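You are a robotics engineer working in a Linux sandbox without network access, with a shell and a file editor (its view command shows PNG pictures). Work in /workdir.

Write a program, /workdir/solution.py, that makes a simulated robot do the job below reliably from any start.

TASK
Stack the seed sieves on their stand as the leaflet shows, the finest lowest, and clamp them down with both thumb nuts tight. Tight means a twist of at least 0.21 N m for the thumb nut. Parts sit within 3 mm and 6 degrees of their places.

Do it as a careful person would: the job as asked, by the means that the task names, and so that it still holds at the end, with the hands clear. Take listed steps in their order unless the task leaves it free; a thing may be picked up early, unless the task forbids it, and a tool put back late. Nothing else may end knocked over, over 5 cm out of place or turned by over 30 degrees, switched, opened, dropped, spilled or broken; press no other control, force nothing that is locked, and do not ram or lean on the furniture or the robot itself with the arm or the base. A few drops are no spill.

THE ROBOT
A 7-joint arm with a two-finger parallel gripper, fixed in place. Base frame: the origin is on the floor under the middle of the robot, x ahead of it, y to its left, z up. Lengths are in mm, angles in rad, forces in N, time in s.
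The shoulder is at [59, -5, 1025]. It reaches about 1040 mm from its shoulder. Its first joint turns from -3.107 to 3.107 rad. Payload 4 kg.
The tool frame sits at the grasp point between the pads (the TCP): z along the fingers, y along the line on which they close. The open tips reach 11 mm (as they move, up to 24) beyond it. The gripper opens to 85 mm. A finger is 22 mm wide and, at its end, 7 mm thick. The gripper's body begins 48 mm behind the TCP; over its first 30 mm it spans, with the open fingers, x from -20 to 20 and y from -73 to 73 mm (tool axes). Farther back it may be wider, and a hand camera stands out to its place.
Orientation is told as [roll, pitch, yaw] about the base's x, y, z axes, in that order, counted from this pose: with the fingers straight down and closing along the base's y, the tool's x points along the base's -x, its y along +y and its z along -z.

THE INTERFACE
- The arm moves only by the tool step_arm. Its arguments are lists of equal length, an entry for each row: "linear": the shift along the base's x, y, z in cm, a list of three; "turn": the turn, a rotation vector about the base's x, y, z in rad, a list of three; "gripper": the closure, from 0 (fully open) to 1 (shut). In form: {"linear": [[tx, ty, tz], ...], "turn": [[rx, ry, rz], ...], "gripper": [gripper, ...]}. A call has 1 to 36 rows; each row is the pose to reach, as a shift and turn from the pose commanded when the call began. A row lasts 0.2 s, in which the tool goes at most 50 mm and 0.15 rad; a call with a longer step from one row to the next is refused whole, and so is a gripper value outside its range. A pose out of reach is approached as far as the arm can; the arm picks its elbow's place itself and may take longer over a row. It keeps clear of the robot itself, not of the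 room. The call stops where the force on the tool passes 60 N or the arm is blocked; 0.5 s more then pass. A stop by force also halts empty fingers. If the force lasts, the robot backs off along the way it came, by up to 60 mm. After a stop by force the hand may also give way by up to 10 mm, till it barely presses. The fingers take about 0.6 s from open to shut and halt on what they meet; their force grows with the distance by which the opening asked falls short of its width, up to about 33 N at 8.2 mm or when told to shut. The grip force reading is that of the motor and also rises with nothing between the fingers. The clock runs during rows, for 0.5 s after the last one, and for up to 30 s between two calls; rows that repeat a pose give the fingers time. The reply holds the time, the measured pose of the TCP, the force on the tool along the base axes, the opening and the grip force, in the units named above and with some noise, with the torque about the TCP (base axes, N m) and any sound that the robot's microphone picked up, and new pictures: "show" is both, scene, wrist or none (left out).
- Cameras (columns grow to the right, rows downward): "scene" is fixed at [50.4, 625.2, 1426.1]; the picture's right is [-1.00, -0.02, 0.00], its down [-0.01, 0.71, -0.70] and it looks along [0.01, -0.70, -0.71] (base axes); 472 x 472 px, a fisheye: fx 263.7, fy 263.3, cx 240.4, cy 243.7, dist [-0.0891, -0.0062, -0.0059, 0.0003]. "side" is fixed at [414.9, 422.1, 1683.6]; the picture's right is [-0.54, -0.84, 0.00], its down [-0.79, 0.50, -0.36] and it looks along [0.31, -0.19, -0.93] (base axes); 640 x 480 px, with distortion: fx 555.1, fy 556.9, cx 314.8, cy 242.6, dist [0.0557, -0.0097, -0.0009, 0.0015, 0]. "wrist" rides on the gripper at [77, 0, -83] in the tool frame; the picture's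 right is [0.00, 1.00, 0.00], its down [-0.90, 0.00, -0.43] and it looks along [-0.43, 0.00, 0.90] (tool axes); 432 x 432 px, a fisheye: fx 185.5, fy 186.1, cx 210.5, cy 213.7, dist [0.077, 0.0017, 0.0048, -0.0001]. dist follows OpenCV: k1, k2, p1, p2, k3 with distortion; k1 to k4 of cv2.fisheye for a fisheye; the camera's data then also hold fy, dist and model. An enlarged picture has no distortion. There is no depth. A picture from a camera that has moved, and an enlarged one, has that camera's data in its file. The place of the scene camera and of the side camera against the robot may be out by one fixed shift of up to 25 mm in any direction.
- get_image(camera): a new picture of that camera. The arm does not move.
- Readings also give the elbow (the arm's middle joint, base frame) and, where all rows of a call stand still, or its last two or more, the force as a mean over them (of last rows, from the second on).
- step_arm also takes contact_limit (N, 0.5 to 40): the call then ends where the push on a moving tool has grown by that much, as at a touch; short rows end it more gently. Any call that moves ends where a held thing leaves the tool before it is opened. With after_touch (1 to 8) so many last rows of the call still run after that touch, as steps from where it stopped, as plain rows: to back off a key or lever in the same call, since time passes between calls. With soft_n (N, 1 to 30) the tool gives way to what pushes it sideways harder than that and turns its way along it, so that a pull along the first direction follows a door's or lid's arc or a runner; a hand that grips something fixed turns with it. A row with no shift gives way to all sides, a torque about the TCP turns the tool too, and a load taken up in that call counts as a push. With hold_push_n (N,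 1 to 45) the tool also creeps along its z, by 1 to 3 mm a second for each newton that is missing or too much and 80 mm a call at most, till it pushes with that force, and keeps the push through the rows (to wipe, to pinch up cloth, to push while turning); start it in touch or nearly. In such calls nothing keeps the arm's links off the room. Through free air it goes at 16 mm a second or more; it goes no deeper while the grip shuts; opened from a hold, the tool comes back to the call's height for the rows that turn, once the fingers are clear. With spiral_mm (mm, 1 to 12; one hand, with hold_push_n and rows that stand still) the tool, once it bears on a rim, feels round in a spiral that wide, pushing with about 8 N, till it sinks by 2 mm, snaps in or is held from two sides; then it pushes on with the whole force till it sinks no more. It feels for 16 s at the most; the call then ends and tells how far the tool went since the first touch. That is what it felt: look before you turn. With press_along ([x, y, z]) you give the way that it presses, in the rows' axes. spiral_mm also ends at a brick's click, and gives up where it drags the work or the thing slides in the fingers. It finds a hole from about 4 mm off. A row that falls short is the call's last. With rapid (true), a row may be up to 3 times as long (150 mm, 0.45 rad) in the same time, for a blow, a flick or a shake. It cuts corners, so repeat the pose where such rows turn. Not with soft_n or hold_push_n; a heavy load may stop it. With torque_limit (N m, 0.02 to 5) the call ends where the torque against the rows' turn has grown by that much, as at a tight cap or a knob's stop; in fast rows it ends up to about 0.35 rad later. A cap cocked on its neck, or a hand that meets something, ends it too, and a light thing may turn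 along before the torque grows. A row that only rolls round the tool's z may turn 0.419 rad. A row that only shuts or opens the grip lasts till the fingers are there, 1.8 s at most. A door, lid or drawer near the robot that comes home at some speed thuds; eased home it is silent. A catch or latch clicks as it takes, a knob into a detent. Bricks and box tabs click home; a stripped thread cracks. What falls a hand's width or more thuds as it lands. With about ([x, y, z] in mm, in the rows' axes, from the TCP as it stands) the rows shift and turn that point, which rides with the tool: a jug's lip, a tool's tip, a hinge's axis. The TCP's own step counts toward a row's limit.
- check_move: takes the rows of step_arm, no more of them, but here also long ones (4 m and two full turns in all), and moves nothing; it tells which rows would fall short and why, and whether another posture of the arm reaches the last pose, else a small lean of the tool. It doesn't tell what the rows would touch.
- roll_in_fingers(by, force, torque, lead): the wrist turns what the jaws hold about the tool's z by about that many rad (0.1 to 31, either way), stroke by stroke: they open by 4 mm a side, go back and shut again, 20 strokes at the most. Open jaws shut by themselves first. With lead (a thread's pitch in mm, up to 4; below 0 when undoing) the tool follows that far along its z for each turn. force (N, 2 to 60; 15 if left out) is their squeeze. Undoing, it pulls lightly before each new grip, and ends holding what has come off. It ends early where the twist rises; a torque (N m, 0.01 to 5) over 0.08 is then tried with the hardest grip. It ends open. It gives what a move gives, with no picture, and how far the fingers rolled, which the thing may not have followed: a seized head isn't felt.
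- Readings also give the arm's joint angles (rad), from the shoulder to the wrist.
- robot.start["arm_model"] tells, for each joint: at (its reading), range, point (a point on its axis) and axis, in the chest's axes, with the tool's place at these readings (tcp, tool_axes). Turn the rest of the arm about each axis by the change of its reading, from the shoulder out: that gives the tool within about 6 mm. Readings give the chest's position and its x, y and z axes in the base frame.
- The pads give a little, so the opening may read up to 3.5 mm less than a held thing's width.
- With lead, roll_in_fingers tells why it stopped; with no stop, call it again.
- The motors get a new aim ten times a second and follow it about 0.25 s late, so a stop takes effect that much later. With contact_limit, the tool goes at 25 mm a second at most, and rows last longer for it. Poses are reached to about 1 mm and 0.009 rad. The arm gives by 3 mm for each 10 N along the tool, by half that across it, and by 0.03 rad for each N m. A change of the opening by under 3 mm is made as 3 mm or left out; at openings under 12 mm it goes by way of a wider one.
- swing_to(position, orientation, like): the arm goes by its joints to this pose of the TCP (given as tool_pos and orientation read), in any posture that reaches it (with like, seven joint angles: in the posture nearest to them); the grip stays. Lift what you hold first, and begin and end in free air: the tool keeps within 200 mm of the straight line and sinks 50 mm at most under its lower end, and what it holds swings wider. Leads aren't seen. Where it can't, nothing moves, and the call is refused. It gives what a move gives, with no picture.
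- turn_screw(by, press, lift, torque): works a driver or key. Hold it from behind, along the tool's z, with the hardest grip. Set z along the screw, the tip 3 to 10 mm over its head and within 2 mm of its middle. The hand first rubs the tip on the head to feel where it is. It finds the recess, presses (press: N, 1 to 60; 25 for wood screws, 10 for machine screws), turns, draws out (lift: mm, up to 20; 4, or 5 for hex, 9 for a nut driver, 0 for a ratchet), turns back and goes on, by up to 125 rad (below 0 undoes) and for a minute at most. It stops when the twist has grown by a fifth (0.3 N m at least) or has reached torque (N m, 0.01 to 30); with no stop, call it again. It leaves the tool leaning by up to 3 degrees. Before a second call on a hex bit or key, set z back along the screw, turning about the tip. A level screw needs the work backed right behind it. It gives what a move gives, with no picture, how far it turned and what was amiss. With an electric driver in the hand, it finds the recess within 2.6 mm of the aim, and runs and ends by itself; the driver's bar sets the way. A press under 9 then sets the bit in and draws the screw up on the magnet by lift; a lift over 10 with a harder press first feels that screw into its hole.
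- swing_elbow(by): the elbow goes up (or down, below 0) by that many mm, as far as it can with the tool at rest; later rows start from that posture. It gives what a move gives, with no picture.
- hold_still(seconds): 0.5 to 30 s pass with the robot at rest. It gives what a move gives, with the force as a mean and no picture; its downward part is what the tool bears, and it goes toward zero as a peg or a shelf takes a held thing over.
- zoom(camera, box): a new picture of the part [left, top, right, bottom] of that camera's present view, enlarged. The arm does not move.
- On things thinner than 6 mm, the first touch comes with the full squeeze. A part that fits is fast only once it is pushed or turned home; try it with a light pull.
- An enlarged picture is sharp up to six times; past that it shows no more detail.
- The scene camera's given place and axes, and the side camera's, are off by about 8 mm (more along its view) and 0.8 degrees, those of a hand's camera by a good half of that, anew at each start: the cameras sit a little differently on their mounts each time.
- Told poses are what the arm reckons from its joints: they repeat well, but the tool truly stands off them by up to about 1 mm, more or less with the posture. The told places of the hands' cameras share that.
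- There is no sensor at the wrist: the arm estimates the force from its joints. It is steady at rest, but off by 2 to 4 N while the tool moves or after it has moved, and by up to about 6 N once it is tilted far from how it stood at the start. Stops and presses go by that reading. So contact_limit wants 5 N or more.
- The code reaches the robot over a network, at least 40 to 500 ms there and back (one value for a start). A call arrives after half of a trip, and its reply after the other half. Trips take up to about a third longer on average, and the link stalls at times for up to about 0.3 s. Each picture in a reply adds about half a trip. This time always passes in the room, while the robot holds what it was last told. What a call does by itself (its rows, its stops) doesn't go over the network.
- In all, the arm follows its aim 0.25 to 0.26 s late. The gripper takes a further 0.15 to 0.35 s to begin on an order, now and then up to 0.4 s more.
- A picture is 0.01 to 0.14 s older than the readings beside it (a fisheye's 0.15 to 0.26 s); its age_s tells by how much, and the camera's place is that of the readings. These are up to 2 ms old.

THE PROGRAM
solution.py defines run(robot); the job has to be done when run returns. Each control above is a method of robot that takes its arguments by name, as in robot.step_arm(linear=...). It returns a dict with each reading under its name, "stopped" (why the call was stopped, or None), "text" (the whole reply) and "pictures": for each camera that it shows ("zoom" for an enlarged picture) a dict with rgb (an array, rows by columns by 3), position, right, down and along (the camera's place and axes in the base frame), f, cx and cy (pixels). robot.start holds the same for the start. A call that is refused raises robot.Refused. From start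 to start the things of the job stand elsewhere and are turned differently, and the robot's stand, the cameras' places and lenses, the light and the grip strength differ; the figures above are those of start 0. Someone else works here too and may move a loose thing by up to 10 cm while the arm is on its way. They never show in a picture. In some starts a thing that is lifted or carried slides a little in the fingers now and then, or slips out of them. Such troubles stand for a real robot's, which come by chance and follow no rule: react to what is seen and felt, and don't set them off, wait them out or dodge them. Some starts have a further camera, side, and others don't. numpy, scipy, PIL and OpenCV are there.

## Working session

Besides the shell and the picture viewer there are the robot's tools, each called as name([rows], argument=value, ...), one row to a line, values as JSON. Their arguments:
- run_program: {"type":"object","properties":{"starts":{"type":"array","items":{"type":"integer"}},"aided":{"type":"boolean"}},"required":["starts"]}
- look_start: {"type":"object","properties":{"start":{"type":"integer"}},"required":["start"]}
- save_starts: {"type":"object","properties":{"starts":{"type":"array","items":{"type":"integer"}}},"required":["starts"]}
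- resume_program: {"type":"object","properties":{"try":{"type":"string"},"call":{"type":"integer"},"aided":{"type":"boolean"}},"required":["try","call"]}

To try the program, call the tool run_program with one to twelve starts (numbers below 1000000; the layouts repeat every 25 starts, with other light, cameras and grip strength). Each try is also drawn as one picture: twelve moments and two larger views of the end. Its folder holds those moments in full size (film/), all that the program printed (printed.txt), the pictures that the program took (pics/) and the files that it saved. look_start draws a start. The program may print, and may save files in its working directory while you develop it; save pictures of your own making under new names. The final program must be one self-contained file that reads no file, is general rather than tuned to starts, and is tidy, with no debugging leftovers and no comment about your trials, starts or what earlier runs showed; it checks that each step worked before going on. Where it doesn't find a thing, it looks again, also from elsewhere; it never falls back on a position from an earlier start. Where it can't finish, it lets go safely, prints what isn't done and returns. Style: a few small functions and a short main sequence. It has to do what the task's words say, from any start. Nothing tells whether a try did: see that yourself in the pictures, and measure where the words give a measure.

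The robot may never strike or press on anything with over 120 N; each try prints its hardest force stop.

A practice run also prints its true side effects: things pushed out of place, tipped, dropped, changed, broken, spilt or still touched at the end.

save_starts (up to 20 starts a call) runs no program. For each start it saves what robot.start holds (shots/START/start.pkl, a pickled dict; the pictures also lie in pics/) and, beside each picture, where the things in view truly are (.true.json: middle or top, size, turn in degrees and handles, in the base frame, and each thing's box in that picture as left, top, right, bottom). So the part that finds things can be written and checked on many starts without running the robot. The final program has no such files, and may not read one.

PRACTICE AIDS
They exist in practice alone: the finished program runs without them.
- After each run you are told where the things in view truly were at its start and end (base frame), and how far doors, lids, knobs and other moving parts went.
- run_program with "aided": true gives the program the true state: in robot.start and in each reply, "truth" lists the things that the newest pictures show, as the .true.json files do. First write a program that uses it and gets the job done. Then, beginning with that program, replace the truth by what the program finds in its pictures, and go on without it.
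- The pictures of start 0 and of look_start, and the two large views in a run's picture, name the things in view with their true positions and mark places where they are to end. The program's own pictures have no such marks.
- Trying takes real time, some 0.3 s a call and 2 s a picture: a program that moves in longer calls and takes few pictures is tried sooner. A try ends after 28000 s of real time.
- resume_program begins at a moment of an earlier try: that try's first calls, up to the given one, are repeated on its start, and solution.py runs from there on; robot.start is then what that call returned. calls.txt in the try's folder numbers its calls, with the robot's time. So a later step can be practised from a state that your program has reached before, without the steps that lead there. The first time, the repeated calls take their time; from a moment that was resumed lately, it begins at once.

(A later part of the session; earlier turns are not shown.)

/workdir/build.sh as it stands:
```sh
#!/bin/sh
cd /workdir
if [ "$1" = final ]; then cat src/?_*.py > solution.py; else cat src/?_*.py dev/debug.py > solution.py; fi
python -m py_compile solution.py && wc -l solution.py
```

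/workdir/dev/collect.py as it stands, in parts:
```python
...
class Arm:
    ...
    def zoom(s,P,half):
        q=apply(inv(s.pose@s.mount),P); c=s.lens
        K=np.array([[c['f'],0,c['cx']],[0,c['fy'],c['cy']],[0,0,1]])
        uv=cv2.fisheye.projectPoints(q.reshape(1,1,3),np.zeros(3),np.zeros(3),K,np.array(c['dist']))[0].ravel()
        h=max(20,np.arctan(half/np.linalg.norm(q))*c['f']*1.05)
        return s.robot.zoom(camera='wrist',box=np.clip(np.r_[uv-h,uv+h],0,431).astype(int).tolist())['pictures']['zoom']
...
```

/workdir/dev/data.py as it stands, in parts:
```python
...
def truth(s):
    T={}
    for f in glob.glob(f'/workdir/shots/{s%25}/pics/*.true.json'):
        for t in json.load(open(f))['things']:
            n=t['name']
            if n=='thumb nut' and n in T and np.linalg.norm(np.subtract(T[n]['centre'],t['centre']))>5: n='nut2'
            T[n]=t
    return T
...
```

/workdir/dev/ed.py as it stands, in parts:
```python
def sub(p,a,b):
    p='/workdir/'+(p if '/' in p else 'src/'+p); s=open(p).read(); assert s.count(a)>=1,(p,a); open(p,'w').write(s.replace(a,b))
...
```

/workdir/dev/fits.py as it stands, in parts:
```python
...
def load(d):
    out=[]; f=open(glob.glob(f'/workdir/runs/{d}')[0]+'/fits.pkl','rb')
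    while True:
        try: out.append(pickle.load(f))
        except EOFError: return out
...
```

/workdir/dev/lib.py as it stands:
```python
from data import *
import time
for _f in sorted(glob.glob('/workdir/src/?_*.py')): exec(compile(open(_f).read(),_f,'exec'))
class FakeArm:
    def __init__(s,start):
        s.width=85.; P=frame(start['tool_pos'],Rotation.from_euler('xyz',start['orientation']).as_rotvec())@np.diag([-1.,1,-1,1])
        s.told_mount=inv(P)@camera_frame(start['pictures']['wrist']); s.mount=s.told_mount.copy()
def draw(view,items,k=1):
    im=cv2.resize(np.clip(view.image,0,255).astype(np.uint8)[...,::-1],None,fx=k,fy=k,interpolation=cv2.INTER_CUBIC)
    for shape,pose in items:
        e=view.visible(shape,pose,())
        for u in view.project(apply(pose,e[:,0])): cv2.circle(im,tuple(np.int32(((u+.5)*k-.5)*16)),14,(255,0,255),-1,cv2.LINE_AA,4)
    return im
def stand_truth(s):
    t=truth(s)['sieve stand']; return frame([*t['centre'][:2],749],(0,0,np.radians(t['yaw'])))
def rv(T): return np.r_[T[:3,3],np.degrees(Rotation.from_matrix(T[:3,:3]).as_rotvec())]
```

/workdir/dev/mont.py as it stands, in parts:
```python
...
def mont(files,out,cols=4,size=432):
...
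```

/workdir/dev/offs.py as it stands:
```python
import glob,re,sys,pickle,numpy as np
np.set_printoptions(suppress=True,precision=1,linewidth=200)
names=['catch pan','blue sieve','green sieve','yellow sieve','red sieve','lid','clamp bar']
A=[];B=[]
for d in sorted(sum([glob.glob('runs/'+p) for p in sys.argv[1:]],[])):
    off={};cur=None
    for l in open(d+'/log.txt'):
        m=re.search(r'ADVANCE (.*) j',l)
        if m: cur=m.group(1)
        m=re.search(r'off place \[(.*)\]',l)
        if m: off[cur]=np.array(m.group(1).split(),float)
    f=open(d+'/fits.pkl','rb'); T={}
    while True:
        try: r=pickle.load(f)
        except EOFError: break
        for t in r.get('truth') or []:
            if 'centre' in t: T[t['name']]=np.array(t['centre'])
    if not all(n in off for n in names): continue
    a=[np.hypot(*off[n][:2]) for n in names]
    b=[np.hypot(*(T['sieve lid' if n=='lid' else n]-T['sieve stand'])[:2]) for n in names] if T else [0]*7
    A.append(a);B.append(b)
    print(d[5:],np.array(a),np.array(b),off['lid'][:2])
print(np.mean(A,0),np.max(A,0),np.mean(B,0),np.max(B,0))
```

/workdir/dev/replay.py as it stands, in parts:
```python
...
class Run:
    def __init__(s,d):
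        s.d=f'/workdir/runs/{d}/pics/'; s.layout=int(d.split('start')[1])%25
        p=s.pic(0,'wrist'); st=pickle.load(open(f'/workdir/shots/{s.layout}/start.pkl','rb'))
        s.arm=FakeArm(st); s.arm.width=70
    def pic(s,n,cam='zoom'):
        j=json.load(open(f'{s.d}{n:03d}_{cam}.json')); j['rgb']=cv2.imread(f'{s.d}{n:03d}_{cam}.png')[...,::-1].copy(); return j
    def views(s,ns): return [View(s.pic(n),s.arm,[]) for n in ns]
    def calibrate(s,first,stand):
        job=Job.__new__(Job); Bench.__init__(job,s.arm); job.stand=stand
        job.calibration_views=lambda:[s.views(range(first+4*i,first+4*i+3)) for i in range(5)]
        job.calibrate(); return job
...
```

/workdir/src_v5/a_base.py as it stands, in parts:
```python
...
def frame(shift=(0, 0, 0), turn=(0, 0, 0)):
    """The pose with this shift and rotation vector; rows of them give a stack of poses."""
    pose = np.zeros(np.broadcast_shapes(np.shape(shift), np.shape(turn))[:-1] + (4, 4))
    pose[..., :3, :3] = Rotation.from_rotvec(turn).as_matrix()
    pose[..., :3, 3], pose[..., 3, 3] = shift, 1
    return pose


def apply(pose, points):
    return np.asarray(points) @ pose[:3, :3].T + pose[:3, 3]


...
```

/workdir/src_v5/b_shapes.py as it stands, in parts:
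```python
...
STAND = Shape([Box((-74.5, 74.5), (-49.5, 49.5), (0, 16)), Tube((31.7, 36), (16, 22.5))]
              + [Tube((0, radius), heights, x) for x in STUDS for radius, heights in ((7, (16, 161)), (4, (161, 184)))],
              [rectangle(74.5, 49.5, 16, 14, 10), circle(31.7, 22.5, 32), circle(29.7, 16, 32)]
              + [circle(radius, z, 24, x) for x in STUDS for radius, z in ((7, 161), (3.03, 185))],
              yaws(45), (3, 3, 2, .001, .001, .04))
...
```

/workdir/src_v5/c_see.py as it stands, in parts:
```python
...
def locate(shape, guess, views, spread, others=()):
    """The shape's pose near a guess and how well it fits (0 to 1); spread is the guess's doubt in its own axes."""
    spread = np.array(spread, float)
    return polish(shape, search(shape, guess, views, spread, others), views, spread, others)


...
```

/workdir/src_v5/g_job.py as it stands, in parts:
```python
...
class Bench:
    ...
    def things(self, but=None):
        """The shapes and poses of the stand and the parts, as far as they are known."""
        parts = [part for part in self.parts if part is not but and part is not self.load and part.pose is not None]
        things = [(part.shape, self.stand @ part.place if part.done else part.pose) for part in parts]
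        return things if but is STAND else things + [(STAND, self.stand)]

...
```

```bash
cd /workdir/dev && export OMP_NUM_THREADS=1 OPENBLAS_NUM_THREADS=1 && python - <<'E'
from ed import *
sub('replay.py',"        p=s.pic(0,'wrist'); st=","""        calls=[int(l.split()[0]) for l in open(s.d+'../calls.txt') if l.split()[-1]=='zoom']
        s.num=dict(zip(calls,sorted(int(os.path.basename(f).split('_')[0]) for f in glob.glob(s.d+'*zoom.png'))))
        st=""")
sub('replay.py',"        j=json.load(open(f'{s.d}{n:03d}","        n=s.num[n]; j=json.load(open(f'{s.d}{n:03d}")
E
cat ed.py; python replay.py
```

```text
def sub(p,a,b):
    p='/workdir/'+(p if '/' in p else 'src/'+p); s=open(p).read(); assert s.count(a)>=1,(p,a); open(p,'w').write(s.replace(a,b))
def between(p,a,b,new):
    p='/workdir/'+(p if '/' in p else 'src/'+p); s=open(p).read(); i=s.index(a); j=s.index(b,i) if b else len(s); open(p,'w').write(s[:i]+new+s[j:])Traceback (most recent call last):
  File "<stdin>", line 2, in <module>
  File "/workdir/dev/ed.py", line 2, in sub
    p='/workdir/'+(p if '/' in p else 'src/'+p); s=open(p).read(); assert s.count(a)>=1,(p,a); open(p,'w').write(s.replace(a,b))
                                                   ~~~~^^^
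FileNotFoundError: [Errno 2] No such file or directory: '/workdir/src/replay.py'
Traceback (most recent call last):
  File "/workdir/dev/replay.py", line 16, in <module>
    job=r.calibrate(39,frame([*t['centre'][:2],749],(0,0,np.radians(t['yaw']))))
  File "/workdir/dev/replay.py", line 13, in calibrate
    job.calibrate(); return job
    ~~~~~~~~~~~~~^^
  File "/workdir/src/g_job.py", line 143, in calibrate
    arm, groups = self.arm, self.calibration_views()
                            ~~~~~~~~~~~~~~~~~~~~~~^^
  File "/workdir/dev/replay.py", line 12, in <lambda>
    job.calibration_views=lambda:[s.views(range(first+4*i,first+4*i+3)) for i in range(5)]
                                  ~~~~~~~^^^^^^^^^^^^^^^^^^^^^^^^^^^^^^
  File "/workdir/dev/replay.py", line 9, in views
    def views(s,ns): return [View(s.pic(n),s.arm,[]) for n in ns]
                                  ~~~~~^^^
  File "/workdir/dev/replay.py", line 8, in pic
    j=json.load(open(f'{s.d}{n:03d}_{cam}.json')); j['rgb']=cv2.imread(f'{s.d}{n:03d}_{cam}.png')[...,::-1].copy(); return j
                ~~~~^^^^^^^^^^^^^^^^^^^^^^^^^^^^
FileNotFoundError: [Errno 2] No such file or directory: '/workdir/runs/038_start1024/pics/043_zoom.json'
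```

```bash
cd /workdir/dev && export OMP_NUM_THREADS=1 OPENBLAS_NUM_THREADS=1 && python - <<'E'
from ed import *
sub('dev/replay.py',"        p=s.pic(0,'wrist'); st=","""        calls=[int(l.split()[0]) for l in open(s.d+'../calls.txt') if l.split()[-1]=='zoom']
        s.num=dict(zip(calls,sorted(int(os.path.basename(f).split('_')[0]) for f in glob.glob(s.d+'*zoom.png'))))
        st=""")
sub('dev/replay.py',"        j=json.load(open(f'{s.d}{n:03d}","        n=s.num[n]; j=json.load(open(f'{s.d}{n:03d}")
E
python replay.py
```

```text
[616.24 247.45 749.01   0.     0.    24.29] [616.0, 248.0, 842.0]
pan [ 0.5  -0.73 -0.28] 0.82
blue [ 0.74 -0.84  0.27] 0.94
green [-0.32  0.43  0.11] 0.95
yellow [-0.87 -0.7  -0.34] 0.93
red [ 0.41 -0.38 -0.59] 0.81
lid [-0.14 -0.72 -0.74] 0.86
lid survey [-0.16 -0.9  -0.39] 0.84
lid, bar on [ 0.57 -0.6   0.22] 0.69
lid, nut on [ 0.19 -1.63 -0.73] 0.62
lid, tight1 [ 0.14 -2.06 -0.05] 0.63
lid, nut2 [-0.21 -2.81 -1.14] 0.72
lid, tight2 [ 0.74 -2.71  0.18] 0.66
bar [-0.03 -1.23  0.02] 0.83
bar [-0.63 -1.27 -1.14] 0.6
bar [-0.24 -1.54 -0.47] 0.65
bar [-0.48 -1.85 -0.22] 0.53
```

```bash
cd /workdir && export OMP_NUM_THREADS=1 OPENBLAS_NUM_THREADS=1 && cat dev/creep.py; python dev/offs.py '03[3567]*'
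```

```text
import glob,sys,pickle,numpy as np
np.set_printoptions(suppress=True,precision=1,linewidth=200)
N=['catch pan','blue sieve','green sieve','yellow sieve','red sieve','sieve lid']; D=[];E=[]
for d in sorted(sum([glob.glob('runs/'+p) for p in sys.argv[1:]],[])):
    f=open(d+'/fits.pkl','rb'); T={}; before=None
    while True:
        try: r=pickle.load(f)
        except EOFError: break
        for t in r.get('truth') or []:
            if 'centre' in t: T[t['name']]=np.array(t['centre'])
        if before is None and r.get('shape')=='NUT': before=dict(T)
    if before is None: continue
    a,b=[np.array([(X[n]-X['sieve stand'])[:2] for n in N]) for X in(before,T)]
    D.append(b-a);E.append((a,b))
    if np.abs((b-a)[1:].mean(0)).max()>.7 or np.linalg.norm(b,axis=1).max()>2.1: print(d[5:],'before',a[1:].mean(0),'after',b[1:].mean(0),'lid',a[-1],b[-1],'stand moved',(T['sieve stand']-before['sieve stand'])[:2])
D=np.array(D);E=np.array(E); print(len(D),'creep rms',np.sqrt((D**2).sum(2).mean(0)),'before',np.sqrt((E[:,0]**2).sum(2).mean(0)),'after',np.sqrt((E[:,1]**2).sum(2).mean(0)))
033_start213 [0.3 1.1 0.7 1.5 1.1 0.9 0.6] [1.  0.  1.  2.  1.  1.4 1. ] [-0.7  0.5]
033_start250 [0.1 0.3 0.8 0.2 0.4 0.7 0.4] [1.  1.  1.4 1.  1.  2.  1.4] [0.3 0.6]
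033_start276 [0.4 0.3 0.6 0.9 1.3 2.8 0.5] [1.  0.  1.  1.4 1.4 2.8 1. ] [-2.2 -1.7]
033_start277 [1.4 1.1 1.5 1.  0.8 0.2 1.3] [0. 1. 0. 0. 1. 0. 1.] [-0.2  0.1]
033_start281 [0.9 0.1 0.5 1.  0.1 0.5 0.9] [1. 0. 0. 1. 0. 0. 1.] [-0.2 -0.5]
033_start282 [0.2 0.6 0.7 0.6 0.6 0.2 0.4] [1. 1. 1. 1. 1. 1. 1.] [ 0.1 -0.2]
033_start285 [0.3 1.3 1.1 0.7 0.8 1.2 0.2] [0. 0. 0. 0. 1. 1. 1.] [-0.4 -1.1]
033_start287 [0.9 0.8 0.8 1.  0.9 1.  1.8] [1.4 1.  1.4 1.  1.4 1.4 1. ] [0.6 0.8]
033_start292 [0.4 0.8 1.2 1.  1.4 0.5 0.6] [1.  1.  1.4 0.  1.4 1.  1.4] [-0.4 -0.3]
033_start297 [0.5 1.3 0.7 1.6 1.6 1.2 1.5] [1.4 1.4 2.  2.  2.  1.  2.2] [-1.   0.7]
033_start298 [0.4 0.5 0.4 0.3 0.2 0.1 0.5] [0.  0.  1.  1.  0.  1.  1.4] [0.1 0.1]
033_start299 [0.7 0.8 0.8 1.3 0.2 0.7 1.2] [1.  1.  1.4 1.  1.  1.  1.4] [-0.5  0.5]
035_start300 [0.8 1.3 1.3 1.2 1.3 0.6 0.4] [1.4 2.2 2.2 2.2 3.  2.2 1. ] [-0.1  0.6]
035_start303 [0.8 0.8 0.6 0.1 1.1 0.8 1.9] [1.  1.  1.  1.4 1.  0.  1. ] [-0.8  0. ]
035_start307 [1.3 0.9 1.3 0.8 0.9 0.6 1.3] [1.  1.4 1.  1.  1.4 1.4 1. ] [-0.1 -0.6]
035_start308 [0.6 1.2 1.2 1.1 0.6 1.4 0.4] [0.  1.  1.  1.4 0.  1.4 0. ] [-0.9 -1.1]
035_start311 [0.3 0.8 0.6 0.1 0.9 0.5 0.6] [1.4 1.  0.  0.  1.4 1.  1.4] [0.1 0.5]
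035_start312 [0.4 0.9 0.9 0.3 0.6 0.7 1.1] [1. 0. 0. 1. 1. 0. 0.] [-0.3  0.6]
035_start315 [0.5 0.7 0.4 0.9 0.  0.9 1.3] [1.  1.4 1.4 1.4 1.  1.4 1.4] [ 0.1 -0.9]
035_start316 [0.6 1.  1.  0.7 1.8 0.8 0.5] [1.  1.  1.4 1.4 2.2 2.2 1.4] [-0.2  0.8]
035_start320 [0.9 0.8 0.9 0.9 0.9 0.4 1.5] [1.  1.  1.  0.  0.  1.  1.4] [-0.4 -0.2]
035_start322 [0.7 0.4 0.9 0.5 0.7 1.1 1.4] [1.  0.  1.  0.  1.  1.4 1. ] [-0.7 -0.9]
035_start325 [1.3 1.3 0.8 1.  0.8 0.9 1.6] [1.  1.4 1.  1.  1.  2.2 1. ] [0.9 0.3]
035_start347 [0.4 0.9 0.6 1.1 0.9 0.7 0.9] [1.  1.  1.  1.  1.  1.  1.4] [0.7 0.1]
036_start301 [0.6 0.5 1.  0.3 0.3 0.7 0.6] [0. 1. 1. 1. 1. 1. 0.] [-0.6  0.4]
036_start302 [0.5 1.2 0.4 1.  0.4 0.5 1.3] [1.  1.  1.  1.4 0.  1.  1.4] [-0.3  0.4]
036_start304 [0.8 0.9 0.8 0.9 0.5 0.3 0.5] [0.  0.  1.  1.  0.  1.4 1. ] [-0.1  0.3]
036_start309 [1.7 0.9 0.9 0.3 0.6 0.6 0.7] [1.  0.  1.  1.4 1.4 1.4 1. ] [0.1 0.6]
036_start313 [0.6 0.7 0.4 0.6 0.6 1.  0.9] [0. 0. 1. 0. 1. 1. 1.] [-0.9  0.4]
036_start317 [0.8 0.7 0.9 0.4 0.9 1.4 0.7] [1.  0.  1.4 0.  0.  1.4 1. ] [ 0.8 -1.1]
036_start324 [0.5 0.1 0.3 0.7 0.2 0.5 0.3] [0. 1. 0. 0. 0. 0. 0.] [ 0.5 -0.2]
036_start332 [1.2 0.9 0.3 0.1 0.4 0.4 1. ] [0. 1. 1. 0. 1. 1. 1.] [-0.4  0.1]
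036_start343 [0.5 0.5 1.2 0.7 0.6 0.4 1. ] [1.  2.2 2.2 2.2 2.2 1.  1.4] [0.2 0.4]
036_start345 [0.3 0.6 0.1 0.7 1.1 0.9 0.5] [0. 0. 0. 0. 1. 1. 1.] [-0.4 -0.8]
036_start350 [1.1 0.6 1.1 1.1 0.3 0.4 1.6] [1.  1.4 1.4 1.4 1.  0.  1. ] [0.4 0.2]
037_start305 [0.2 0.2 0.1 1.1 1.3 1.  0.3] [1.  1.4 1.  1.4 1.  1.4 1.4] [1.  0.3]
037_start306 [1.1 0.4 0.6 0.4 0.2 0.5 0.7] [0. 0. 1. 0. 0. 1. 1.] [-0.5 -0.1]
037_start310 [0.7 1.1 0.3 0.8 0.3 0.3 0.6] [1.  1.  1.4 1.4 1.  0.  1.4] [ 0.2 -0.2]
037_start314 [0.9 1.1 0.5 0.7 0.8 0.6 0.8] [1.  1.  1.4 2.  1.4 1.  1. ] [0.6 0. ]
037_start318 [0.1 0.5 0.1 1.  0.3 0.5 0.9] [1.4 1.  0.  1.  1.  1.  1.4] [-0.5  0.2]
037_start319 [0.9 0.4 0.7 0.2 0.6 0.5 0.3] [0.  0.  1.4 1.  0.  0.  1. ] [-0.4 -0.3]
037_start321 [0.4 0.1 0.3 0.4 0.4 1.1 0.2] [1.  1.  1.  0.  1.4 1.  1. ] [1.1 0.2]
037_start323 [1.1 1.2 0.3 0.6 0.7 0.9 0.2] [1.  1.  1.4 2.2 1.4 1.  1.4] [0.9 0.2]
037_start327 [0.8 0.5 1.1 0.5 0.6 0.3 0.3] [1.  0.  0.  1.  1.  1.  1.4] [0.2 0.2]
037_start329 [0.4 0.9 0.4 0.7 0.6 0.  0.9] [0.  1.  1.4 1.  1.  0.  1. ] [-0. -0.]
037_start330 [0.6 0.8 0.2 1.  0.6 0.8 1. ] [0.  0.  0.  1.  1.4 1.4 1.4] [0.8 0.2]
037_start338 [1.  0.8 0.4 0.9 0.3 0.7 0.4] [0. 1. 1. 1. 1. 0. 1.] [-0.4 -0.6]
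[0.7 0.8 0.7 0.7 0.7 0.7 0.8] [1.7 1.3 1.5 1.6 1.8 2.8 1.9] [0.7 0.8 1.  1.  1.  1.  1.1] [1.4 2.2 2.2 2.2 3.  2.8 2.2]
```

```bash
cd /workdir && export OMP_NUM_THREADS=1 OPENBLAS_NUM_THREADS=1 && cat > dev/creep2.py <<'E'
import glob,sys,pickle,numpy as np
np.set_printoptions(suppress=True,precision=1,linewidth=200)
N=['catch pan','blue sieve','green sieve','yellow sieve','red sieve','sieve lid']; D={k:[] for k in 'abcd'}
for d in sorted(sum([glob.glob('runs/'+p) for p in sys.argv[1:]],[])):
    f=open(d+'/fits.pkl','rb'); T={}; S={}; yaw=0; nt=0; prev=None
    while True:
        try: r=pickle.load(f)
        except EOFError: break
        for t in r.get('truth') or []:
            if 'centre' in t: T[t['name']]=np.array(t['centre'])
            if t['name']=='sieve stand': yaw=np.radians(t['yaw'])
        if r.get('shape')=='BAR' and r['label']=='inspect': S.setdefault(0,dict(T))
        if r.get('shape')=='NUT': S.setdefault(1,dict(T))
        if prev=='tighten' or (r.get('shape')=='STAND' and False): pass
        if r.get('shape')=='STAND' and r['pose'] is not None and 1 in S:
            nt+=1; S.setdefault(nt+1,dict(T))
    if 0 not in S or 1 not in S: continue
    R=np.array([[np.cos(yaw),np.sin(yaw)],[-np.sin(yaw),np.cos(yaw)]])
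    seq=[S[k] for k in sorted(S)]+[T]
    X=np.array([[R@(X[n]-seq[0][n])[:2] for n in N] for X in seq])
    D['a'].append(X[1]); D['b'].append(X[-1]-X[1])
    if np.linalg.norm(X[-1][1:].mean(0))>.75 or np.linalg.norm(X[-1],axis=1).max()>1.5: print(d[5:],'yaw',round(np.degrees(yaw)),'stand',(T['sieve stand']-seq[0]['sieve stand'])[:2],'mean',*X[:,1:].mean(1),'lid',X[-1][-1])
for k in 'ab': print(k,np.sqrt((np.array(D[k])**2).mean(0)).T*10)
E
python dev/creep2.py '0[23][0-9]*' 2>&1 | tail -40
```

```text
023_start8 yaw -90 stand [1. 0.] mean [0. 0.] [  2.2 -47.6] [  2.2 -47.6] [-29. -43.] [ 13.6 -11.8] [-3.4  8.2] [24.8  6.8] [ 0.2 -0. ] [0. 0.] [0. 0.] [0. 0.] [-0.6  1. ] [-0.2  1. ] [0. 1.] lid [0. 1.]
024_start218 yaw -90 stand [0. 0.] mean [0. 0.] [0. 0.] [0. 0.] [0.  0.2] [-0.4  0.4] [-0.4  0.8] [0.  0.8] lid [0. 1.]
024_start219 yaw -90 stand [1. 1.] mean [0. 0.] [0. 0.] [0. 0.] [0.  0.4] [-1.   0.6] [-0.6  0.8] [-0.4  0.8] lid [-1.  1.]
024_start224 yaw 24 stand [0. 0.] mean [0. 0.] [0. 0.] [0. 0.] [0. 0.] [-0.1 -0.6] [ 0.4 -0.6] [ 0.4 -1.1] lid [ 0.5 -1.3]
Traceback (most recent call last):
  File "/workdir/dev/creep2.py", line 5, in <module>
    f=open(d+'/fits.pkl','rb'); T={}; S={}; yaw=0; nt=0; prev=None
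FileNotFoundError: [Errno 2] No such file or directory: 'runs/026_start223/fits.pkl'
```

```bash
cd /workdir && export OMP_NUM_THREADS=1 OPENBLAS_NUM_THREADS=1 && sed -i "s|^    f=open(d+'/fits.pkl','rb'); T={}; S={}|    if not glob.glob(d+'/fits.pkl'): continue\n&|; s|    D\['a'\].append|    if np.abs(X).max()>6: continue\n&|" dev/creep2.py && python dev/creep2.py '0[23][0-9]*' 2>&1 | tail -40
```

```text
024_start218 yaw -90 stand [0. 0.] mean [0. 0.] [0. 0.] [0. 0.] [0.  0.2] [-0.4  0.4] [-0.4  0.8] [0.  0.8] lid [0. 1.]
024_start219 yaw -90 stand [1. 1.] mean [0. 0.] [0. 0.] [0. 0.] [0.  0.4] [-1.   0.6] [-0.6  0.8] [-0.4  0.8] lid [-1.  1.]
024_start224 yaw 24 stand [0. 0.] mean [0. 0.] [0. 0.] [0. 0.] [0. 0.] [-0.1 -0.6] [ 0.4 -0.6] [ 0.4 -1.1] lid [ 0.5 -1.3]
031_start255 yaw 180 stand [0. 0.] mean [0. 0.] [0. 0.] [0. 0.] [0.2 0.2] [0.4 0.6] [0.4 0.6] [0.6 0.6] lid [-0.  1.]
031_start268 yaw -90 stand [0. 0.] mean [0. 0.] [0. 0.] [0. 0.] [-0.2  0. ] [-1.   0.8] [-0.6  0.8] [0.  0.8] lid [0. 1.]
035_start300 yaw -90 stand [0. 0.] mean [0. 0.] [-0.2  0. ] [-0.2  0. ] [-0.2  0.2] [-0.6  0.6] [-0.4  1. ] [-0.2  1. ] lid [-1.  1.]
035_start303 yaw -90 stand [0. 1.] mean [0. 0.] [0. 0.] [0. 0.] [-0.6  0. ] [-1.2  0.4] [-1.2  0. ] [-0.8  0.4] lid [-1.  0.]
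035_start307 yaw 156 stand [0. 0.] mean [0. 0.] [0. 0.] [0. 0.] [-0.1  0.2] [0.2 0.5] [0.1 0.7] [0.4 1.1] [0.4 1.1] [0.4 1.1] lid [0.5 1.3]
036_start309 yaw 165 stand [0. 0.] mean [0. 0.] [0. 0.] [0. 0.] [ 0.7 -0.2] [0.8 0.2] [0.8 0. ] [ 1.  -0.6] lid [ 1.2 -0.7]
a [[1.4 0.  0.  1.1 1.1 1.1]
 [1.4 0.  0.  1.1 0.  0. ]]
b [[4.3 3.7 4.4 5.3 5.2 5.4]
 [4.3 5.6 4.7 5.6 5.9 6.3]]
```

```bash
cd /workdir && cp solution.py /tmp/final_v5.py && grep -n "roll_in_fingers" runs/037_start323/all.txt | head -8 && cat > solution.py <<'E'
import numpy as np
def run(robot):
    r = robot.start
    print({k: r[k] for k in ('tool_pos', 'orientation', 'ft_force', 'grip_width', 'joint angles')})
    from scipy.spatial.transform import Rotation as R
    def step(turn, opening, n=3, **k):
        rows = max(n, int(abs(np.linalg.norm(turn)) / .14) + 1)
        return robot.step_arm(linear=[[0, 0, 0]] * (rows + 3), turn=[(np.array(turn) * min(1, (i + 1) / rows)).tolist() for i in range(rows + 3)], gripper=[1 - opening / 85] * (rows + 3), **k)
    z = R.from_euler('xyz', r['orientation']).apply([0, 0, -1])
    step(-z * 1.57, 36)
    for k in range(5):
        a = robot.hold_still(seconds=1)
        step([0, 0, 0], 24); b = robot.hold_still(seconds=1)
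        print(k, a['tool_pos'], a['orientation'], 'dF', np.subtract(b['ft_force'], a['ft_force']).round(1), 'dT', np.subtract(b['torque'], a['torque']).round(2), 'dx', np.subtract(b['tool_pos'], a['tool_pos']).round(1), b['grip_width'], b['grasp_force'])
        step([0, 0, 0], 36)
        if k < 4: step(z * .785, 36)
    step(-z * 1.57, 41.5)
    for k in range(4):
        r = robot.roll_in_fingers(by=10, force=15, torque=.22, lead=1.25)
        print(r['text'][:700])
        if r['stopped']: break
E
```

```text
349:349 695.3 tighten roll_in_fingers 0  [629.2, 246.0, 955.5] [-0.011, -0.007, 0.4] [0.2, -0.6, -1.1] [0.0, 0.1, 0.08] 41.9 [0.646, 0.853, 0.599, 0.922, -0.433, 1.463, -2.92] None
350:350 768.2 tighten roll_in_fingers 0  [629.1, 245.9, 954.0] [-0.016, 0.002, 0.578] [0.6, 0.7, -1.2] [-0.02, 0.1, 0.01] 41.5 [0.627, 0.852, 0.543, 0.915, -0.386, 1.459, -2.768] None
351:351 816.7 tighten roll_in_fingers 0  [629.8, 246.2, 953.0] [0.011, 0.004, -2.819] [0.0, 0.3, -0.8] [-0.04, 0.14, 0.02] 41.9 [0.384, 0.829, -0.066, 0.895, 0.059, 1.417, -0.115] the twist at the wrist rose to the torque asked for
352:352 830.9 tighten roll_in_fingers 0  [629.7, 246.0, 953.0] [0.002, 0.0, 3.065] [-0.3, 0.8, -0.4] [-0.31, 0.12, 0.06] 42.5 [0.412, 0.827, 0.016, 0.894, -0.009, 1.422, -0.478] the twist at the wrist rose to the torque asked for
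405:405 977.5 tighten roll_in_fingers 0  [629.2, 133.8, 955.5] [0.002, -0.012, 0.408] [0.6, 0.1, 0.7] [-0.01, 0.06, -0.02] 41.2 [0.501, 0.754, 0.583, 1.117, -0.401, 1.365, -2.704] None
406:406 1050.5 tighten roll_in_fingers 0  [629.3, 134.2, 953.9] [-0.01, -0.015, 0.227] [0.1, 0.7, 0.6] [0.01, 0.15, -0.05] 41.2 [0.541, 0.766, 0.651, 1.127, -0.436, 1.363, -2.864] None
407:407 1099.5 tighten roll_in_fingers 0  [628.2, 133.6, 953.6] [0.002, 0.023, -2.969] [1.1, 1.0, -1.4] [-0.14, 0.18, 0.05] 41.5 [0.202, 0.709, -0.059, 1.127, 0.045, 1.285, -0.086] the twist at the wrist rose to the torque asked for
408:408 1112.3 tighten roll_in_fingers 0  [628.2, 133.6, 953.6] [0.002, 0.022, -3.051] [0.3, 0.7, 0.0] [0.04, 0.1, -0.1] 41.5 [0.211, 0.709, -0.04, 1.127, 0.031, 1.285, -0.159] the twist at the wrist rose to the torque asked for
```

resume_program(try="038_start1024", call=402, aided=true)

```text
start 1024: the program ran to its end; ended at 925 s after 30 calls; force stops 0; side effects: none; picture: runs/039_start1024/film.png
truly, at the start (base frame, mm): sieve stand middle [616.0, 248.0, 842.0], turned 24.0 degrees; catch pan middle [526.0, 392.0, 764.0], turned 131.0 degrees; blue sieve middle [531.0, 9.0, 764.0], turned -104.0 degrees; green sieve middle [635.0, 489.0, 764.0], turned -38.0 degrees; yellow sieve middle [554.0, 105.0, 764.0], turned -90.0 degrees; red sieve middle [684.0, 385.0, 764.0], turned -90.0 degrees; sieve lid middle [659.0, 105.0, 761.0], turned -90.0 degrees; clamp bar middle [789.0, 248.0, 755.0], turned -98.0 degrees; thumb nut middle [475.0, 508.0, 755.0], turned -6.0 degrees; thumb nut middle [607.0, 27.0, 757.0], turned 146.0 degrees
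truly, at the end (base frame, mm): sieve stand middle [616.0, 248.0, 842.0], turned 25.0 degrees; catch pan middle [617.0, 247.0, 780.0], turned 153.0 degrees; blue sieve middle [616.0, 247.0, 804.0], turned -42.0 degrees; green sieve middle [615.0, 247.0, 828.0], turned -15.0 degrees; yellow sieve middle [616.0, 247.0, 852.0], turned -77.0 degrees; red sieve middle [617.0, 246.0, 876.0], turned -97.0 degrees; sieve lid middle [616.0, 245.0, 897.0], turned -79.0 degrees; clamp bar middle [615.0, 246.0, 916.0], turned -155.0 degrees; thumb nut middle [476.0, 508.0, 755.0], turned -3.0 degrees; thumb nut middle [565.0, 224.0, 930.0], turned 157.0 degrees; sieve board middle [639.0, 240.0, 750.0], turned -90.0 degrees; sieve leaflet middle [972.0, 133.0, 873.0], turned -88.0 degrees
.002, -2.723], 'ft_force': [-1.4, 0.3, 0.2], 'grip_width': 42.8, 'joint angles': [0.367, 0.648, -0.098, 1.236, 0.068, 1.258, -0.045]}
0 [564.6, 224.0, 955.6] [-0.002, -0.007, -1.152] dF [ 2.4  2.6 -1. ] dT [-0.14  0.02 -0.06] dx [0.6 0.5 0.2] 27.6 21.0
1 [564.6, 224.2, 955.6] [0.002, 0.0, -1.937] dF [0.2 0.4 1.4] dT [-0.08  0.03  0.  ] dx [ 0.3 -0.2  0.1] 28.0 20.7
2 [564.7, 223.5, 956.0] [0.003, 0.0, -2.722] dF [-1.3  1.1  0.2] dT [0.1  0.06 0.03] dx [-0.3  0.8  0.1] 27.6 20.8
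3 [564.7, 223.8, 955.8] [-0.002, 0.006, 2.778] dF [ 1.1  2.3 -0.1] dT [-0.06 -0.14 -0.08] dx [0.  0.7 0.2] 28.0 21.4
4 [564.5, 223.5, 955.5] [-0.009, 0.009, 1.99] dF [-0.4 -0.6 -0.5] dT [ 0.12 -0.04 -0.01] dx [0.6 0.4 0.4] 27.6 20.5
clock: 788.5
tool_pos: [565.3, 224.0, 953.6]
orientation: [-0.003, -0.005, 2.984]
ft_force: [-0.5, 0.0, 0.7]
mean force: [-0.59, 0.13, 0.65]
torque: [0.07, -0.09, -0.03]
grip_width: 41.2
grasp_force: 0.0
joint angles: [0.422, 0.649, 0.021, 1.236, -0.019, 1.26, -0.557]
elbow: [293.9, 99.0, 1360.0]
chest position: [-0.0, 0.0, 1024.9]
chest axes: [[1.0, 0.0, 0.0], [0.0, 1.0, 0.0], [0.0, 0.0, 1.0]]
fingers rolled: 10.001
strokes: 5
clock: 835.4
tool_pos: [565.2, 223.9, 952.1]
orientation: [-0.012, -0.01, 2.405]
ft_force: [0.1, -0.4, 0.5]
mean force: [0.06, -0.3, 0.36]
torque: [0.23, 0.12, 0.07]
grip_width: 41.2
grasp_force: 0.0
joint angles: [0.487, 0.642, 0.15, 1.255, -0.11, 1.244, -1.068]
elbow: [285.9, 114.1, 1360.8]
chest position: [-0.0, 0.0, 1024.9]
chest axes: [[1.0, 0.0, 0.0], [0.0, 1.0, 0.0], [0.0, 0.0, 1.0]]
fingers rolled: 10.001
strokes: 5
clock: 882.8
tool_pos: [565.1, 223.9, 950.3]
orientation: [-0.004, -0.016, 1.82]
ft_force: [0.3, -0.8, 0.0]
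mean force: [0.16, -0.8, -0.01]
torque: [0.22, 0.07, 0.16]
grip_width: 41.2
grasp_force: 0.1
joint angles: [0.562, 0.649, 0.288, 1.264, -0.199, 1.25, -1.59]
elbow: [280.1, 131.9, 1358.9]
chest position: [-0.0, 0.0, 1024.9]
chest axes: [[1.0, 0.0, 0.0], [0.0, 1.0, 0.0], [0.0, 0.0, 1.0]]
fingers rolled: 10.001
strokes: 5
clock: 925.3
tool_pos: [565.2, 223.9, 949.4]
orientation: [-0.005, -0.018, 1.452]
ft_force: [-1.0, -0.5, 0.3]
mean force: [-0.69, -0.5, -0.01]
torque: [0.19, 0.03, -0.02]
grip_width: 41.2
grasp_force: 0.0
joint angles: [0.613, 0.653, 0.375, 1.276, -0.251, 1.244, -1.918]
elbow: [274.1, 143.0, 1357.9]
chest position: [-0.0, 0.0, 1024.9]
chest axes: [[1.0, 0.0, 0.0], [0.0, 1.0, 0.0], [0.0, 0.0, 1.0]]
fingers rolled: 7.191
strokes: 5
stopped: the twist at the wrist rose to the torque asked for
```

```bash
cd /workdir && ./build.sh final && md5sum solution.py /tmp/final_v5.py && cd dev && export OMP_NUM_THREADS=1 OPENBLAS_NUM_THREADS=1 && cat > replay2.py <<'E'
from replay import *
r=Run('038_start1024'); t=truth(24)['sieve stand']
job=r.calibrate(39,frame([*t['centre'][:2],749],(0,0,np.radians(t['yaw']))))
ims=[]
for name,ns,done in (('lid placed',(269,271,273),6),('check bar1',(336,337,338),6),('bar on',(353,355,357),7),('check nut',(373,374,375),7),('nut on',(388,390,392),7),('check tight',(395,396,397),7),('tight1',(409,411,413),7),('check nut2',(430,431,432),7),('nut2',(446,448,450),7),('tight2',(463,465,467),7)):
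    for i,p in enumerate(job.parts): p.done=i<done; p.pose=job.stand@p.place if i<done else None
    V=r.views(ns); out=[]
    for k in (4,5,6)[:done-4]:
        part=job.parts[k]
        pose,q=locate(part.shape,job.stand@part.place,V,(2,2,.1,.005,.005,.001+.02*(k==6)),job.things(part))
        out+=[part.name[:3],(inv(job.stand@part.place)@pose)[:2,3],round(q,2)]
    st,q=locate(STAND,job.stand,V,(1,1,.1,.001,.001,.01),job.things(STAND))
    print(name,*out,'stand',rv(inv(job.stand)@st)[[0,1,5]])
    if name in('lid placed','bar on','nut on','tight2'): ims+=[np.clip(v.image,0,255).astype(np.uint8)[...,::-1] for v in V]
mont(ims,'/workdir/pics/a.png',3,380)
E
python replay2.py
```

```text
1253 solution.py
1c90fb0e06a1602c61c1cd4f4ef46e6d  solution.py
1c90fb0e06a1602c61c1cd4f4ef46e6d  /tmp/final_v5.py
lid placed red [ 0.36 -0.53] 0.81 lid [-0.42 -0.55] 0.86 stand [-0.05 -0.33 -0.02]
check bar1 red [-2.88 -1.24] 0.12 lid [-1.87  1.75] 0.12 stand [-0.3  -0.29 -0.01]
bar on red [ 0.86 -0.45] 0.68 lid [ 0.23 -0.77] 0.73 cla [-0.52 -1.11] 0.82 stand [ 0.57 -0.06 -0.11]
check nut red [ 0.47 -0.61] 0.95 lid [-0.48 -0.6 ] 0.91 cla [-0.79 -1.03] 0.77 stand [-0.25 -0.21  0.04]
nut on red [-0.3  -1.74] 0.75 lid [-0.69 -1.56] 0.69 cla [-1.12 -0.89] 0.57 stand [-0.54 -0.62  0.18]
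check tight red [ 0.89 -0.07] 0.38 lid [-0.87 -1.18] 0.87 cla [-1.36 -0.63] 0.68 stand [-0.76 -0.25  0.05]
tight1 red [-0.59 -1.3 ] 0.73 lid [-0.72 -1.93] 0.65 cla [-0.84 -1.32] 0.62 stand [-0.66 -0.43  0.19]
check nut2 red [ 0.18 -1.17] 0.82 lid [1.31 0.16] 0.72 cla [-0.97 -1.58] 0.76 stand [-0.52 -1.25 -0.14]
nut2 red [ 0.07 -2.25] 0.63 lid [-0.83 -2.4 ] 0.7 cla [-1.42 -1.44] 0.54 stand [-0.32 -0.61  0.29]
tight2 red [-0.19 -1.95] 0.73 lid [-0.55 -2.8 ] 0.66 cla [-1.2  -1.46] 0.55 stand [ 0.02 -0.54  0.01]
```

```bash
cd /workdir && grep -h "draw_stand_near" runs/035_start322/all.txt runs/035_start347/all.txt runs/033_start297/all.txt | cut -c1-200; grep -h "off place\|TIGHTEN\|ADVANCE.*nut\|over target\|check_stand" runs/035_start300/log.txt | tail -24 | cut -c1-170
```

```text
277 570.4 draw_stand_near step_arm 2 [0. 0. 0.] [733.2, 111.7, 980.3] [0.0, 0.002, -1.979] [0.2, -1.0, -1.2] [0.14, -0.17, -0.03] 34.3 [0.178, 1.117, 0.176, 0.19, -0.164, 1.836, 1.019] None
278 574.0 draw_stand_near step_arm 13 [  30.5 -173.4   -0.5] [763.3, -61.9, 979.6] [-0.004, 0.082, 2.943] [-1.6, -0.7, -0.8] [0.03, -0.49, -0.06] 34.3 [-0.056, 1.096, 0.271, 0.246, -0.244, 1.726, -0.0
279 578.5 draw_stand_near step_arm 4 [ 19.4  -1.5 -81.3] [783.0, -63.0, 898.5] [0.005, 0.077, 2.936] [-1.6, 0.1, 1.8] [0.13, -0.26, -0.04] 34.3 [-0.044, 1.175, 0.269, 0.332, -0.236, 1.569, -0.075] Non
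280 580.2 draw_stand_near step_arm 2 [0. 0. 0.] [783.0, -63.1, 898.8] [0.005, 0.077, 2.936] [-1.1, 0.3, 1.8] [0.02, -0.19, -0.03] 13.9 [-0.044, 1.175, 0.267, 0.333, -0.236, 1.567, -0.075] None
281 585.3 draw_stand_near step_arm 21 [-42.2   3.4  -0.5] [745.3, -60.8, 900.9] [-0.002, 0.096, 2.937] [10.2, -3.3, 0.2] [0.1, -0.43, -0.11] 13.9 [0.019, 0.979, 0.316, 0.77, -0.265, 1.326, -0.002] Non
282 588.3 draw_stand_near step_arm 2 [0. 0. 0.] [747.9, -61.3, 898.4] [0.0, 0.099, 2.939] [-1.3, -0.3, -0.4] [0.05, -0.34, -0.14] 34.3 [0.017, 0.986, 0.316, 0.764, -0.265, 1.319, -0.002] None
283 590.6 draw_stand_near step_arm 4 [ 0.   0.  81.4] [740.8, -59.3, 978.3] [-0.005, 0.082, 2.939] [-1.8, -0.5, -1.1] [0.05, -0.41, -0.09] 34.3 [-0.009, 0.956, 0.312, 0.562, -0.257, 1.56, -0.03] None
284 591.8 draw_stand_near step_arm 2 [ 7.1 -2.   1.5] [748.0, -61.5, 979.8] [0.0, 0.098, 2.939] [-0.1, -1.5, 1.6] [0.18, -0.07, -0.1] 34.3 [-0.012, 0.972, 0.314, 0.527, -0.257, 1.566, -0.033] None
274 517.3 draw_stand_near step_arm 2 [0. 0. 0.] [733.2, 110.0, 979.8] [0.002, -0.002, -1.981] [1.2, 0.9, -0.3] [-0.07, -0.06, 0.13] 34.4 [0.166, 1.115, 0.042, 0.197, -0.035, 1.829, 1.004] None
275 520.6 draw_stand_near step_arm 13 [  31.5 -173.9   -0. ] [765.3, -64.1, 980.4] [-0.002, 0.077, 2.936] [1.0, 1.2, -1.4] [-0.04, -0.09, 0.04] 34.4 [-0.08, 1.143, 0.138, 0.133, -0.124, 1.789, -0.105]
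276 524.9 draw_stand_near step_arm 4 [ 18.3  -1.5 -82.4] [783.5, -65.9, 897.6] [0.0, 0.077, 2.938] [-0.3, 0.7, -0.4] [-0.08, -0.27, 0.23] 34.4 [-0.07, 1.18, 0.134, 0.321, -0.119, 1.567, -0.093] None
277 526.4 draw_stand_near step_arm 2 [0. 0. 0.] [783.9, -65.3, 898.0] [0.0, 0.077, 2.938] [0.8, 1.7, -1.5] [-0.01, -0.2, 0.22] 14.0 [-0.07, 1.18, 0.134, 0.321, -0.117, 1.567, -0.093] None
278 531.2 draw_stand_near step_arm 21 [-42.1   3.5  -0. ] [744.3, -65.1, 897.6] [0.002, 0.092, 2.929] [8.5, -2.1, -2.6] [-0.05, -0.2, 0.25] 14.0 [-0.047, 0.977, 0.131, 0.766, -0.101, 1.311, -0.075] No
279 533.2 draw_stand_near step_arm 2 [0. 0. 0.] [744.4, -65.2, 897.5] [0.002, 0.092, 2.929] [1.6, 0.4, -1.6] [-0.07, 0.0, 0.28] 34.4 [-0.047, 0.979, 0.131, 0.764, -0.101, 1.312, -0.075] None
280 534.9 draw_stand_near step_arm 4 [ 0.   0.  82.3] [741.4, -62.4, 980.3] [0.002, 0.086, 2.929] [0.4, 2.0, -0.7] [-0.18, -0.05, 0.18] 34.4 [-0.054, 0.958, 0.134, 0.543, -0.099, 1.56, -0.089] None
273 587.5 draw_stand_near step_arm 2 [0. 0. 0.] [732.7, 110.0, 980.9] [0.005, 0.0, -1.981] [-1.0, 0.4, 1.0] [-0.06, -0.29, 0.02] 34.3 [0.18, 1.1, 0.164, 0.23, -0.147, 1.812, 1.019] None
274 591.0 draw_stand_near step_arm 13 [  31.  -172.3   -0.4] [763.5, -61.7, 979.7] [-0.001, 0.082, 2.934] [-0.3, 2.3, -0.5] [-0.34, -0.11, -0.07] 34.3 [-0.056, 1.096, 0.26, 0.244, -0.232, 1.726, -0.08
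275 595.3 draw_stand_near step_arm 4 [ 19.1  -2.2 -81.1] [783.0, -64.1, 899.0] [-0.002, 0.079, 2.934] [-2.1, 0.0, -0.8] [-0.1, -0.47, 0.06] 34.3 [-0.038, 1.171, 0.314, 0.344, -0.286, 1.564, -0.063] No
276 597.1 draw_stand_near step_arm 2 [0. 0. 0.] [782.9, -65.1, 899.4] [0.0, 0.079, 2.932] [-2.5, -2.1, 0.1] [-0.26, -0.37, -0.01] 14.0 [-0.04, 1.169, 0.316, 0.346, -0.284, 1.564, -0.065] None
277 602.1 draw_stand_near step_arm 21 [-42.1   4.9  -0.8] [744.9, -59.7, 899.7] [-0.002, 0.092, 2.934] [7.5, -2.7, -1.0] [-0.06, -0.44, 0.0] 14.0 [0.019, 0.981, 0.312, 0.771, -0.262, 1.326, -0.009] No
278 604.5 draw_stand_near step_arm 2 [0. 0. 0.] [745.3, -59.9, 898.8] [-0.002, 0.094, 2.934] [-1.5, -1.2, 0.2] [0.07, -0.34, 0.05] 34.3 [0.019, 0.983, 0.312, 0.768, -0.262, 1.325, -0.009] None
279 606.1 draw_stand_near step_arm 4 [ 0.   0.  81.7] [740.6, -60.1, 980.3] [-0.005, 0.078, 2.934] [-2.3, 1.2, 2.1] [-0.22, -0.34, 0.01] 34.3 [-0.012, 0.963, 0.309, 0.543, -0.255, 1.578, -0.038] None
[342   716]   over target [ 0.2 -1.2 -0.2] F [-0.3, -2.1, -0.7]
[351   733]   off place [-0.4  0.   0.2]
[351   733] ADVANCE first thumb nut j [ 0.4  1.   0.3  0.5 -0.2  1.7  1.1]
[357   746]   off place [-127.  -160.5 -180.6]
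[365   772]   over target [-127.7 -162.1   23.8] F [-1.1, 0.3, -1.5]
[369   775]   fit#60 check_stand STAND q 0.71 moved [-0.3  0.   0.4  0.2  0.2 -0.1] tilt 0.3 
[371   778]   over target [-0.2 -0.5 12.6] F [-1.2, -0.6, -3.4]
[377   789]   over target [ 0.9 -1.3 -0.4] F [-3.8, -2.5, 1.7]
[381   796] ADVANCE first thumb nut j [ 0.5  1.1  0.4  0.2 -0.4  1.8  0. ]
[387   807]   off place [ 0.8 -0.5  7.3]
[387   807] TIGHTEN first thumb nut j [ 0.5  1.1  0.5  0.1 -0.5  1.9  1. ]
[392   812]   fit#64 check_stand STAND q 0.68 moved [ 0.3  0.  -0.   0.1  0.2 -0.1] tilt 0.2 
[406  1025]   off place [ 0.3 -0.8 -0.4]
[406  1025] ADVANCE second thumb nut j [ 0.4  1.1 -0.   0.2  0.   1.8  1. ]
[412  1039]   off place [  50.9 -102.5 -172.6]
[420  1063]   over target [  50.8 -103.5   24.9] F [-1.4, 0.4, 0.1]
[424  1066]   fit#69 check_stand STAND q 0.67 moved [ 0.1  0.5 -0.1  0.3  0.1  0.3] tilt 0.3 
[426  1070]   over target [-0.5 -0.7 13. ] F [-0.2, -0.1, -2.4]
[431  1080]   over target [ 0.  -1.1  0.1] F [-3.5, -0.9, 1.8]
[434  1085] ADVANCE second thumb nut j [ 0.3  0.9  0.1  0.6 -0.1  1.6  0.1]
[440  1096]   off place [ 0.3 -0.4  6.8]
[440  1096] TIGHTEN second thumb nut j [ 0.3  0.9 -0.1  0.6  0.   1.6  1. ]
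[445  1102]   fit#73 check_stand STAND q 0.63 moved [ 0.1  0.3 -0.1  0.3  0.   0.3] tilt 0.3 
[461  1321]   off place [ 0.3 -1.1  0.3]
```

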